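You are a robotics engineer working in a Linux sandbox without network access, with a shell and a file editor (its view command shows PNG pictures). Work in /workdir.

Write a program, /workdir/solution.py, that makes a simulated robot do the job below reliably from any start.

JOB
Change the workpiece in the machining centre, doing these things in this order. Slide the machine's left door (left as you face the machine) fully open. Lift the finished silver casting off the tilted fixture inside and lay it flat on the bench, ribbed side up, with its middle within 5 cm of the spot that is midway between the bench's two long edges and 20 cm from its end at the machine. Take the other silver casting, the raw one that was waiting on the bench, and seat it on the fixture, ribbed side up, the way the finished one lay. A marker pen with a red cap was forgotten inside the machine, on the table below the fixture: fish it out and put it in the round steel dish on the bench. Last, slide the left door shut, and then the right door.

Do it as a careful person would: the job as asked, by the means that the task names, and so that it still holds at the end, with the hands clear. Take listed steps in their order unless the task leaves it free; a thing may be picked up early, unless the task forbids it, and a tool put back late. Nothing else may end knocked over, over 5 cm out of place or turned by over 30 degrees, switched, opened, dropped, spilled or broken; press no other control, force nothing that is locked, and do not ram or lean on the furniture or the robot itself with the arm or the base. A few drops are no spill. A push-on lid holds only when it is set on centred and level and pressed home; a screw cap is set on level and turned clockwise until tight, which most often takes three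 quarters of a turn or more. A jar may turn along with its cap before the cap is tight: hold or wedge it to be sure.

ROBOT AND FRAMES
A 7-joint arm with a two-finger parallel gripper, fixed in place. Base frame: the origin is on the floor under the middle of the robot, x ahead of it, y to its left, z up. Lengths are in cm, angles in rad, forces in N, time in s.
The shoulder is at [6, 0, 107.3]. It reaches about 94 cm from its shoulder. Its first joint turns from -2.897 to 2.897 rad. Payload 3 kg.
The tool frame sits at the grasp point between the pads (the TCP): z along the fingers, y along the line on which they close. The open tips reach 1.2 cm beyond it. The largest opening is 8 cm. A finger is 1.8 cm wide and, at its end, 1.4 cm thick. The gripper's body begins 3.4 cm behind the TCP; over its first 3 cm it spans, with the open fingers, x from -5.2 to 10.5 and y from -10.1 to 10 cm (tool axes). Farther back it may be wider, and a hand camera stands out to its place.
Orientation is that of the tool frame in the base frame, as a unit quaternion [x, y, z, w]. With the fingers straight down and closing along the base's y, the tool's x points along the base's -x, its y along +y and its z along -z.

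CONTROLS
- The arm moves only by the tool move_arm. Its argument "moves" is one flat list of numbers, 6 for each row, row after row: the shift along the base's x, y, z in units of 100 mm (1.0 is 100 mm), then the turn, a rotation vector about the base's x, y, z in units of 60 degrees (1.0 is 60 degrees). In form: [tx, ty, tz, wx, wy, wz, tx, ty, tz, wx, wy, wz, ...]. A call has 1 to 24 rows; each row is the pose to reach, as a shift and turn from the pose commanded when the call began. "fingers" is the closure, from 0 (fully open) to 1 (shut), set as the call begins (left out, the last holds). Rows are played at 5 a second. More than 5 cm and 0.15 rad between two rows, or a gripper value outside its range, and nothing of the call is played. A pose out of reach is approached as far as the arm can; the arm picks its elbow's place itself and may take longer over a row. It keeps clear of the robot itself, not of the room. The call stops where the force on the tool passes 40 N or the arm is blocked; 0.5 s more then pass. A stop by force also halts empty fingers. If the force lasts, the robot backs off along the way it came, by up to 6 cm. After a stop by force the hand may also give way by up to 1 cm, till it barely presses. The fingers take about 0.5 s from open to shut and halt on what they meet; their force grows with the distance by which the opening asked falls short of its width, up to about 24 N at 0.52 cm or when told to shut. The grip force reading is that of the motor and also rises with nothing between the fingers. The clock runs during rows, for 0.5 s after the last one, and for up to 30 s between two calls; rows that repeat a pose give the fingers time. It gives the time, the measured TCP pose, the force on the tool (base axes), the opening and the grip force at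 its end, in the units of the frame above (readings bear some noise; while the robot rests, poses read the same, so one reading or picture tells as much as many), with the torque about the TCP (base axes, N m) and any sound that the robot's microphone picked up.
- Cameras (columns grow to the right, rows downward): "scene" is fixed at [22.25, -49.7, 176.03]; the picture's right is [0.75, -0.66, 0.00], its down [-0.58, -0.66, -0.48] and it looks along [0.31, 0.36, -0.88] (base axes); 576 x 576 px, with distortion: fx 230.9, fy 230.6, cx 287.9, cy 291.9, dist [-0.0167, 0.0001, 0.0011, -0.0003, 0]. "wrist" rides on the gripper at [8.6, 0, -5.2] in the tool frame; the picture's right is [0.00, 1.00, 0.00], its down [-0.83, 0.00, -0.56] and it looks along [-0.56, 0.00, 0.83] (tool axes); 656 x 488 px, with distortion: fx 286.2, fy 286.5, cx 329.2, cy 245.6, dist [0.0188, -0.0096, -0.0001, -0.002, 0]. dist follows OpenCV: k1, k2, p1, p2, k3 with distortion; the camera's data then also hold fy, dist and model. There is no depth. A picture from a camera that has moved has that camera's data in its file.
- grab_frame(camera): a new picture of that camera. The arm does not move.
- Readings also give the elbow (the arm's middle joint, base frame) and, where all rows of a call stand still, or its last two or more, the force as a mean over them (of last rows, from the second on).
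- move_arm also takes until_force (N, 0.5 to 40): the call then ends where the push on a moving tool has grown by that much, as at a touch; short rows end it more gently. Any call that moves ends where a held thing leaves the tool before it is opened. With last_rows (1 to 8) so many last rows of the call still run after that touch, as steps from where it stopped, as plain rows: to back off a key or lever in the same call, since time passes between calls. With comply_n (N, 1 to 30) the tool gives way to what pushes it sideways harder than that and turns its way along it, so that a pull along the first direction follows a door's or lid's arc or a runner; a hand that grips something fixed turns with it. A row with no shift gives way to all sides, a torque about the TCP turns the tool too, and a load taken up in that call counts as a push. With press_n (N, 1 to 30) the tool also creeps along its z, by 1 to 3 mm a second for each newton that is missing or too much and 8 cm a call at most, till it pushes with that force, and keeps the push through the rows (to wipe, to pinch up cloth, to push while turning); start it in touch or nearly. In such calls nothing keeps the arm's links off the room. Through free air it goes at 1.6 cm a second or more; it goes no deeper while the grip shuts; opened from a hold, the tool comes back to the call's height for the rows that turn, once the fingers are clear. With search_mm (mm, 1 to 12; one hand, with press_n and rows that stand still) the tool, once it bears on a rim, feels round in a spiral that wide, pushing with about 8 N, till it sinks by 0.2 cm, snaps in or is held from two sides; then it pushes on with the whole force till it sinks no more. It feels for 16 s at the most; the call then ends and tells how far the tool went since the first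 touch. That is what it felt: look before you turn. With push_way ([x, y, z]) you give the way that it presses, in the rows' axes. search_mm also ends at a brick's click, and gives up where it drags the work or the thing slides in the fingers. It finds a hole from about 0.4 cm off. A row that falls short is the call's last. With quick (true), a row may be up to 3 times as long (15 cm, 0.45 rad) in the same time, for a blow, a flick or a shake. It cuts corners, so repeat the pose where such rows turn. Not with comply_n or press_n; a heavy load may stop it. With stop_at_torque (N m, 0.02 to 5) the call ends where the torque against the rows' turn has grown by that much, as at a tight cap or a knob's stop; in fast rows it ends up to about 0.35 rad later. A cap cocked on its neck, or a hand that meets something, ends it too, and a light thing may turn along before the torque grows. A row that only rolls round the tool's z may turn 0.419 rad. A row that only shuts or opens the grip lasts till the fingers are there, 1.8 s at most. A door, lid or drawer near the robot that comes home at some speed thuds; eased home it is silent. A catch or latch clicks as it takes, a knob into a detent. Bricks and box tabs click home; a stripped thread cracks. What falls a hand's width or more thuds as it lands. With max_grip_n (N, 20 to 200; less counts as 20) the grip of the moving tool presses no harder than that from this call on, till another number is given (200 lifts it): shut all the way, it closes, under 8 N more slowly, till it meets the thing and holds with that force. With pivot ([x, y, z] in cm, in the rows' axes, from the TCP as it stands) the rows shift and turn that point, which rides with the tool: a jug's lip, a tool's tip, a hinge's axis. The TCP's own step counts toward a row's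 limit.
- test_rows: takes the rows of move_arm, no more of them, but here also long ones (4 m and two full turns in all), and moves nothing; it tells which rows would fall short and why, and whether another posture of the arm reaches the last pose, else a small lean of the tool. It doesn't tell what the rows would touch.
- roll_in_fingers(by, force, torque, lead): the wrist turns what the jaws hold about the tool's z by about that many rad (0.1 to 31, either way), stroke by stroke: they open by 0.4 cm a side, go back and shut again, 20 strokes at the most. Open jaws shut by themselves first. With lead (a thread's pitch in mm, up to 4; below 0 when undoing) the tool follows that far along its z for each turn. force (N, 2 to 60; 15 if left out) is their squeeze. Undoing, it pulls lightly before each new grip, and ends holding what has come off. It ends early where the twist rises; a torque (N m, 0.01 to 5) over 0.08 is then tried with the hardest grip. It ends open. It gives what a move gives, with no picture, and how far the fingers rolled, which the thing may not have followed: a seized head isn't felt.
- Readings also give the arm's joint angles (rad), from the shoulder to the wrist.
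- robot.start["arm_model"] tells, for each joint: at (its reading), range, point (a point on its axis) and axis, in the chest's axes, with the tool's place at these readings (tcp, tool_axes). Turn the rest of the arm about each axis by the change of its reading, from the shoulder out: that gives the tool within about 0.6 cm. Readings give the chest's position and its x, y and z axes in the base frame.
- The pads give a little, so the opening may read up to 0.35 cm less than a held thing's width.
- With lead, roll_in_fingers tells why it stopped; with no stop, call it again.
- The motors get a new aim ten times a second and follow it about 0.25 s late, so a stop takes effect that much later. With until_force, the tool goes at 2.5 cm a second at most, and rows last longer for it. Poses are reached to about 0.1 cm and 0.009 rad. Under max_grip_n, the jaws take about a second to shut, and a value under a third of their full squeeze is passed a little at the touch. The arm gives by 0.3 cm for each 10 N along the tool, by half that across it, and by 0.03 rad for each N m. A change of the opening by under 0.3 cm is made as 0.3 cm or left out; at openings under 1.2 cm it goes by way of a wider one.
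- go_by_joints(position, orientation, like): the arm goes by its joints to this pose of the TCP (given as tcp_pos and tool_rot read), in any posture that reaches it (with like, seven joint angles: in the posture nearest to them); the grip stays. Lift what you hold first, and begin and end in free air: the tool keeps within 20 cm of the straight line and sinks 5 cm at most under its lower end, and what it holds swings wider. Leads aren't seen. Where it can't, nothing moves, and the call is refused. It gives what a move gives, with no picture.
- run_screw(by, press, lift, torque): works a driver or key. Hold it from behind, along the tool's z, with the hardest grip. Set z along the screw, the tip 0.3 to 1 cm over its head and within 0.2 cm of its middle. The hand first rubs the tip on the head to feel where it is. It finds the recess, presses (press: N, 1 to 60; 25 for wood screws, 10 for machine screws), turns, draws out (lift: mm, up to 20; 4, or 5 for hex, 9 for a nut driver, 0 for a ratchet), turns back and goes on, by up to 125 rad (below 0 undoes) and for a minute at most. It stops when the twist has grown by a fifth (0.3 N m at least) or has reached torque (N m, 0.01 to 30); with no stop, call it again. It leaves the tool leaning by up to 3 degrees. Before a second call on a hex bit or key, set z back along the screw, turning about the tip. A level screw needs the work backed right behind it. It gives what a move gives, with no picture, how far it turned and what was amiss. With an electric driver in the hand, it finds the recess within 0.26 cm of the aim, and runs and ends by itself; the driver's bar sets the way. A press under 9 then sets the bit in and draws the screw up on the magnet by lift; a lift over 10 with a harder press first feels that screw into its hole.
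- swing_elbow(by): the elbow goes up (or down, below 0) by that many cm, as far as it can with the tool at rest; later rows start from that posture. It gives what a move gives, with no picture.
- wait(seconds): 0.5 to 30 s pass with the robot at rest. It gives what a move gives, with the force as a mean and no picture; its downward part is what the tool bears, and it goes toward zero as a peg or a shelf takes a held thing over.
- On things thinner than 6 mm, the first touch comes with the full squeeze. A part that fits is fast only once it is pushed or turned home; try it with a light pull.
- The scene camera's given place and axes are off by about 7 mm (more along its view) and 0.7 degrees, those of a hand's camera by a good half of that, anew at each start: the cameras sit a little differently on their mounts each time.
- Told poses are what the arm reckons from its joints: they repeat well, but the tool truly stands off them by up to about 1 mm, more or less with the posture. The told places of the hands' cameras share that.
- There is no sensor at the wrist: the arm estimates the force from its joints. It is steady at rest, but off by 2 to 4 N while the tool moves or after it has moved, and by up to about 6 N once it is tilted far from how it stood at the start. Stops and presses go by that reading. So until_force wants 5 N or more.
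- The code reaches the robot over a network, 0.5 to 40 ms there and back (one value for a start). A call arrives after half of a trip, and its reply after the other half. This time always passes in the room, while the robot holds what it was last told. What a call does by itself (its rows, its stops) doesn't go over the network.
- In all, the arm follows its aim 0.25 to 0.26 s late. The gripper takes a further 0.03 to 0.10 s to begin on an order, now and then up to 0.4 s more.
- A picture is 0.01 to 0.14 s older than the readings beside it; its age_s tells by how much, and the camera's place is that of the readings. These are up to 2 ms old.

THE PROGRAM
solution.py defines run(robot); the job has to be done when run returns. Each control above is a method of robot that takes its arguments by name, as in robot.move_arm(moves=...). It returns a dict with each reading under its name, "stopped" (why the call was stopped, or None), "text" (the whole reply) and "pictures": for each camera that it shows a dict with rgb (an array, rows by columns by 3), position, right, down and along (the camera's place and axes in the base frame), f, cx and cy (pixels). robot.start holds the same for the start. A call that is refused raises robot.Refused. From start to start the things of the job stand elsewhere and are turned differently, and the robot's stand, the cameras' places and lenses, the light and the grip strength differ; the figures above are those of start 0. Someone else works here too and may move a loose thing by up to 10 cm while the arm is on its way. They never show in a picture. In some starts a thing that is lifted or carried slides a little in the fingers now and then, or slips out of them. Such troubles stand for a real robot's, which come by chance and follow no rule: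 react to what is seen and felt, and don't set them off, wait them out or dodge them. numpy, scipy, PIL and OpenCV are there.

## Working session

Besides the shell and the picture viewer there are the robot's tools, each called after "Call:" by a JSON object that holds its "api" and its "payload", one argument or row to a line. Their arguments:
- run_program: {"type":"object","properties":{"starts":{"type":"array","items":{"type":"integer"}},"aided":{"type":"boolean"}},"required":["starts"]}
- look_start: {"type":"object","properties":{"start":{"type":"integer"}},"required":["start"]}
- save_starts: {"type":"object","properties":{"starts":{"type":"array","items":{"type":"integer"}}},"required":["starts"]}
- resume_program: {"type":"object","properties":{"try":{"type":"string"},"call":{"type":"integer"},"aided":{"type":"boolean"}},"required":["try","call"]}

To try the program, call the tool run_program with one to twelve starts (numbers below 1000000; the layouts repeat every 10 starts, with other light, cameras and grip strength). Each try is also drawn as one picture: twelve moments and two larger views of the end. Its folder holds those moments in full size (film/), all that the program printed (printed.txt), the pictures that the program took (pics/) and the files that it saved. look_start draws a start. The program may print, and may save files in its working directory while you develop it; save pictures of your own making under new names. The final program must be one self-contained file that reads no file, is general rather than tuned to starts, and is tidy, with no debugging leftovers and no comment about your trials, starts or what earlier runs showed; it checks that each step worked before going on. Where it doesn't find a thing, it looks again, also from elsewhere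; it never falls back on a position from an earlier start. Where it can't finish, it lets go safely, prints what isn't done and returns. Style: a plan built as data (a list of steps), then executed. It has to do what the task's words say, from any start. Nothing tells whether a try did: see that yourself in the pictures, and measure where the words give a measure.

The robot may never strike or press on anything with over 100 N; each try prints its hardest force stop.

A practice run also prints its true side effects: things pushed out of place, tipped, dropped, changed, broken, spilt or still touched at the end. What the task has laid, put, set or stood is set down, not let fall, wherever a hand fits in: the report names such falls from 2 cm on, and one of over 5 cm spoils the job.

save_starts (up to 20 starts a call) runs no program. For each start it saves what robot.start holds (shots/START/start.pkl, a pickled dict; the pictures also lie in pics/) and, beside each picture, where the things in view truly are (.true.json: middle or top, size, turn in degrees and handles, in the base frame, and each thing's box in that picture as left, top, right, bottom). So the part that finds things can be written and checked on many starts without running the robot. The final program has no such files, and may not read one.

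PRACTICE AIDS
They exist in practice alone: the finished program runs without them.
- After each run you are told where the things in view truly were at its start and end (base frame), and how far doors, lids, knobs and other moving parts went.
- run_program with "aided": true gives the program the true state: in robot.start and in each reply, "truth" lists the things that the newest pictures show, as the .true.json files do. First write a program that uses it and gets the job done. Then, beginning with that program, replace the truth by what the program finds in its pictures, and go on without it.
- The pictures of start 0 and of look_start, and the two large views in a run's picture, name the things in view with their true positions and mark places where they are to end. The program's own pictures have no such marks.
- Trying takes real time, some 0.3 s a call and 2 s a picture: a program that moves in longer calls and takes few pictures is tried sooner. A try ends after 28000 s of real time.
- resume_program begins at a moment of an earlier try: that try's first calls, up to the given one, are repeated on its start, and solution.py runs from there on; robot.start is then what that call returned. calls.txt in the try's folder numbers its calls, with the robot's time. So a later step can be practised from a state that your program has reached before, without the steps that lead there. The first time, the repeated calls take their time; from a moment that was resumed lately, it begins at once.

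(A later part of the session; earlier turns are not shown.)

View /workdir/v/a.png

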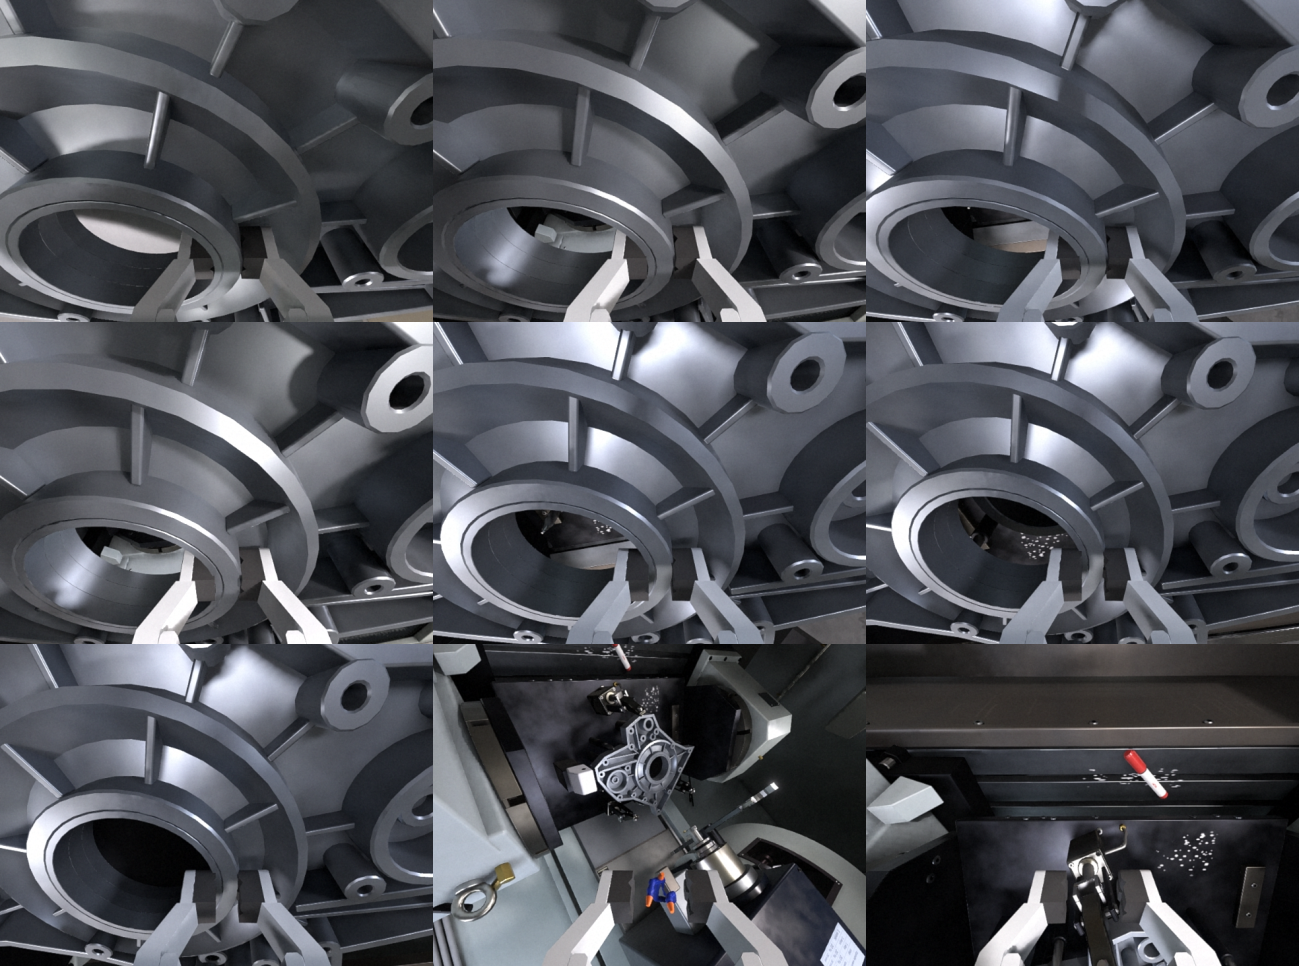

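```bash
cd /workdir && cat src/[a-z]_*.py | cmp - solution.py && echo "same as source build"; wc -l solution.py; python3 -m py_compile solution.py && echo compiles; grep -nE "open\(|pickle|truth|np\.load|imread|imwrite|savez" solution.py; ls -d */ | tail -30; ls -l --time-style=full-iso solution.py; find . -maxdepth 2 -name "074*" | sort
```

```text
same as source build
1472 solution.py
compiles
__pycache__/
dev/
pics/
runs/
shots/
src/
src_v8/
start0/
v/
-rw-r--r-- 1 agent agent 64742 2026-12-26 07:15:11.294551249 +0000 solution.py
./runs/074_start400
./runs/074_start401
./runs/074_start402
./runs/074_start403
./runs/074_start404
./runs/074_start405
./runs/074_start406
./runs/074_start407
./runs/074_start408
./runs/074_start409
```

```bash
cd /workdir && sed -n 1,40p solution.py && echo ... && tail -90 solution.py
```

```text
"""Change the workpiece in the machining centre.

The job is the list of steps in PLAN, at the end of this file. Lengths are in cm
and poses are 4 x 4 matrices. The program knows the shapes of the machine and of
the castings; where anything stands is measured with the cameras.
"""
import collections
import itertools
import math

import cv2
import numpy as np
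from scipy.ndimage import maximum_filter
from scipy.optimize import least_squares
from scipy.spatial.transform import Rotation


class StepFailed(Exception):
    """A step could not be finished."""


# ------------------------------------------------------------------ geometry

def unit(v):
    v = np.asarray(v, float)
    return v / np.linalg.norm(v, axis=-1, keepdims=True)


def pose(position, rotation=np.eye(3)):
    T = np.eye(4)
    T[:3, :3], T[:3, 3] = rotation, position
    return T


def shift(x=0.0, y=0.0, z=0.0):
    return pose([x, y, z])


def turn(axis, degrees):
    return pose([0, 0, 0], Rotation.from_euler(axis, degrees, degrees=True).as_matrix())
...
        return self.carrying(flat(place, heading(-np.sign(self.held[0, 0]) * self.bench[:3, 0])))

    def lay_pen(self, place):
        self.go_in(raised(self.laying_pen(place), 2), step=2)
        self.arm.feel(self.laying_pen(place), 8)
        self.release(self.arm.jaws + 1.2)
        self.go_out(step=1.5)

    def put_pen_away(self):
        if not self.carried:
            self.take_pen()
        self.see_dish()
        self.see_in_fingers()
        self.travel(raised(self.laying_pen(apply(self.dish, ON_SWARF)), 9))
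        self.dish, score = dish_near(self.see_in_fingers(), self.dish)
        require(score > 0.33, "the dish is not where it was seen")
        self.lay_pen(apply(self.dish, ON_SWARF))

    def pen_is_in_dish(self):
        if self.carried or PEN not in self.things:
            return False
        pen, score = find_pen(self.see_dish(), BENCH_TOP + DISH_HEIGHT)
        return score > 0.5 and np.linalg.norm((pen - self.dish)[:2, 3]) < 3.5

    # After trouble

    def recover(self):
        """Back out to free air, leaving the fingers shut only on a thing that they carry."""
        self.arm.rest()
        if self.carried and not self.arm.squeezes:
            self.lose_hold()
        if self.arm.squeezes and not self.carried:
            self.arm.set_jaws(self.arm.jaws + 1.5)
        self.go_out(step=1.5)

    def let_go_safely(self):
        """Set down what is held where it came from, or on the bench where room has been made."""
        self.recover()
        if self.carried == FINISHED and self.vacated is None:
            self.seat_casting()
        elif self.carried == PEN:
            place = np.append(self.vacated[:2, 3], BENCH_TOP + PEN_RADIUS + 1)
            self.travel(raised(self.laying_pen(place), 15))
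            self.lay_pen(place)
        elif self.carried:
            self.lay_on_bench(self.vacated[:3, 3])


Step = collections.namedtuple("Step", "what act check arguments", defaults=[()])

PLAN = [
    Step("find the machine", Job.find_machine, Job.machine_is_found),
    Step("open the left door", Job.slide_door, Job.door_is, (LEFT, OPEN)),
    Step("find the bench, the raw casting and the dish", Job.find_bench, Job.bench_is_found),
    Step("lay the finished casting on the bench", Job.unload, Job.finished_lies_on_spot),
    Step("seat the raw casting on the fixture", Job.load, Job.raw_is_seated),
    Step("put the pen in the dish", Job.put_pen_away, Job.pen_is_in_dish),
    Step("shut the left door", Job.slide_door, Job.door_is, (LEFT, SHUT)),
    Step("shut the right door", Job.slide_door, Job.door_is, (RIGHT, SHUT)),
]
TRIES = 8


def perform(job, step, troubles):
    """Do a step until its check holds. Tells whether it came to that."""
    for attempt in range(TRIES):
        try:
            if attempt:
                job.recover()
                if step.check(job, *step.arguments):
                    return True
            step.act(job, *step.arguments)
            require(step.check(job, *step.arguments), "the check after it did not hold")
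            return True
        except troubles as trouble:
            print(f"Trouble with '{step.what}': {trouble}")
    return False


def run(robot):
    job, troubles = Job(robot), (StepFailed, robot.Refused)
    for index, step in enumerate(PLAN):
        if not perform(job, step, troubles):
            try:
                job.let_go_safely()
            except troubles as trouble:
                print(f"Trouble with letting go: {trouble}")
            print("Not done:", "; ".join(left.what for left in PLAN[index:]) + ".")
            return
    print("The job is done.")
```

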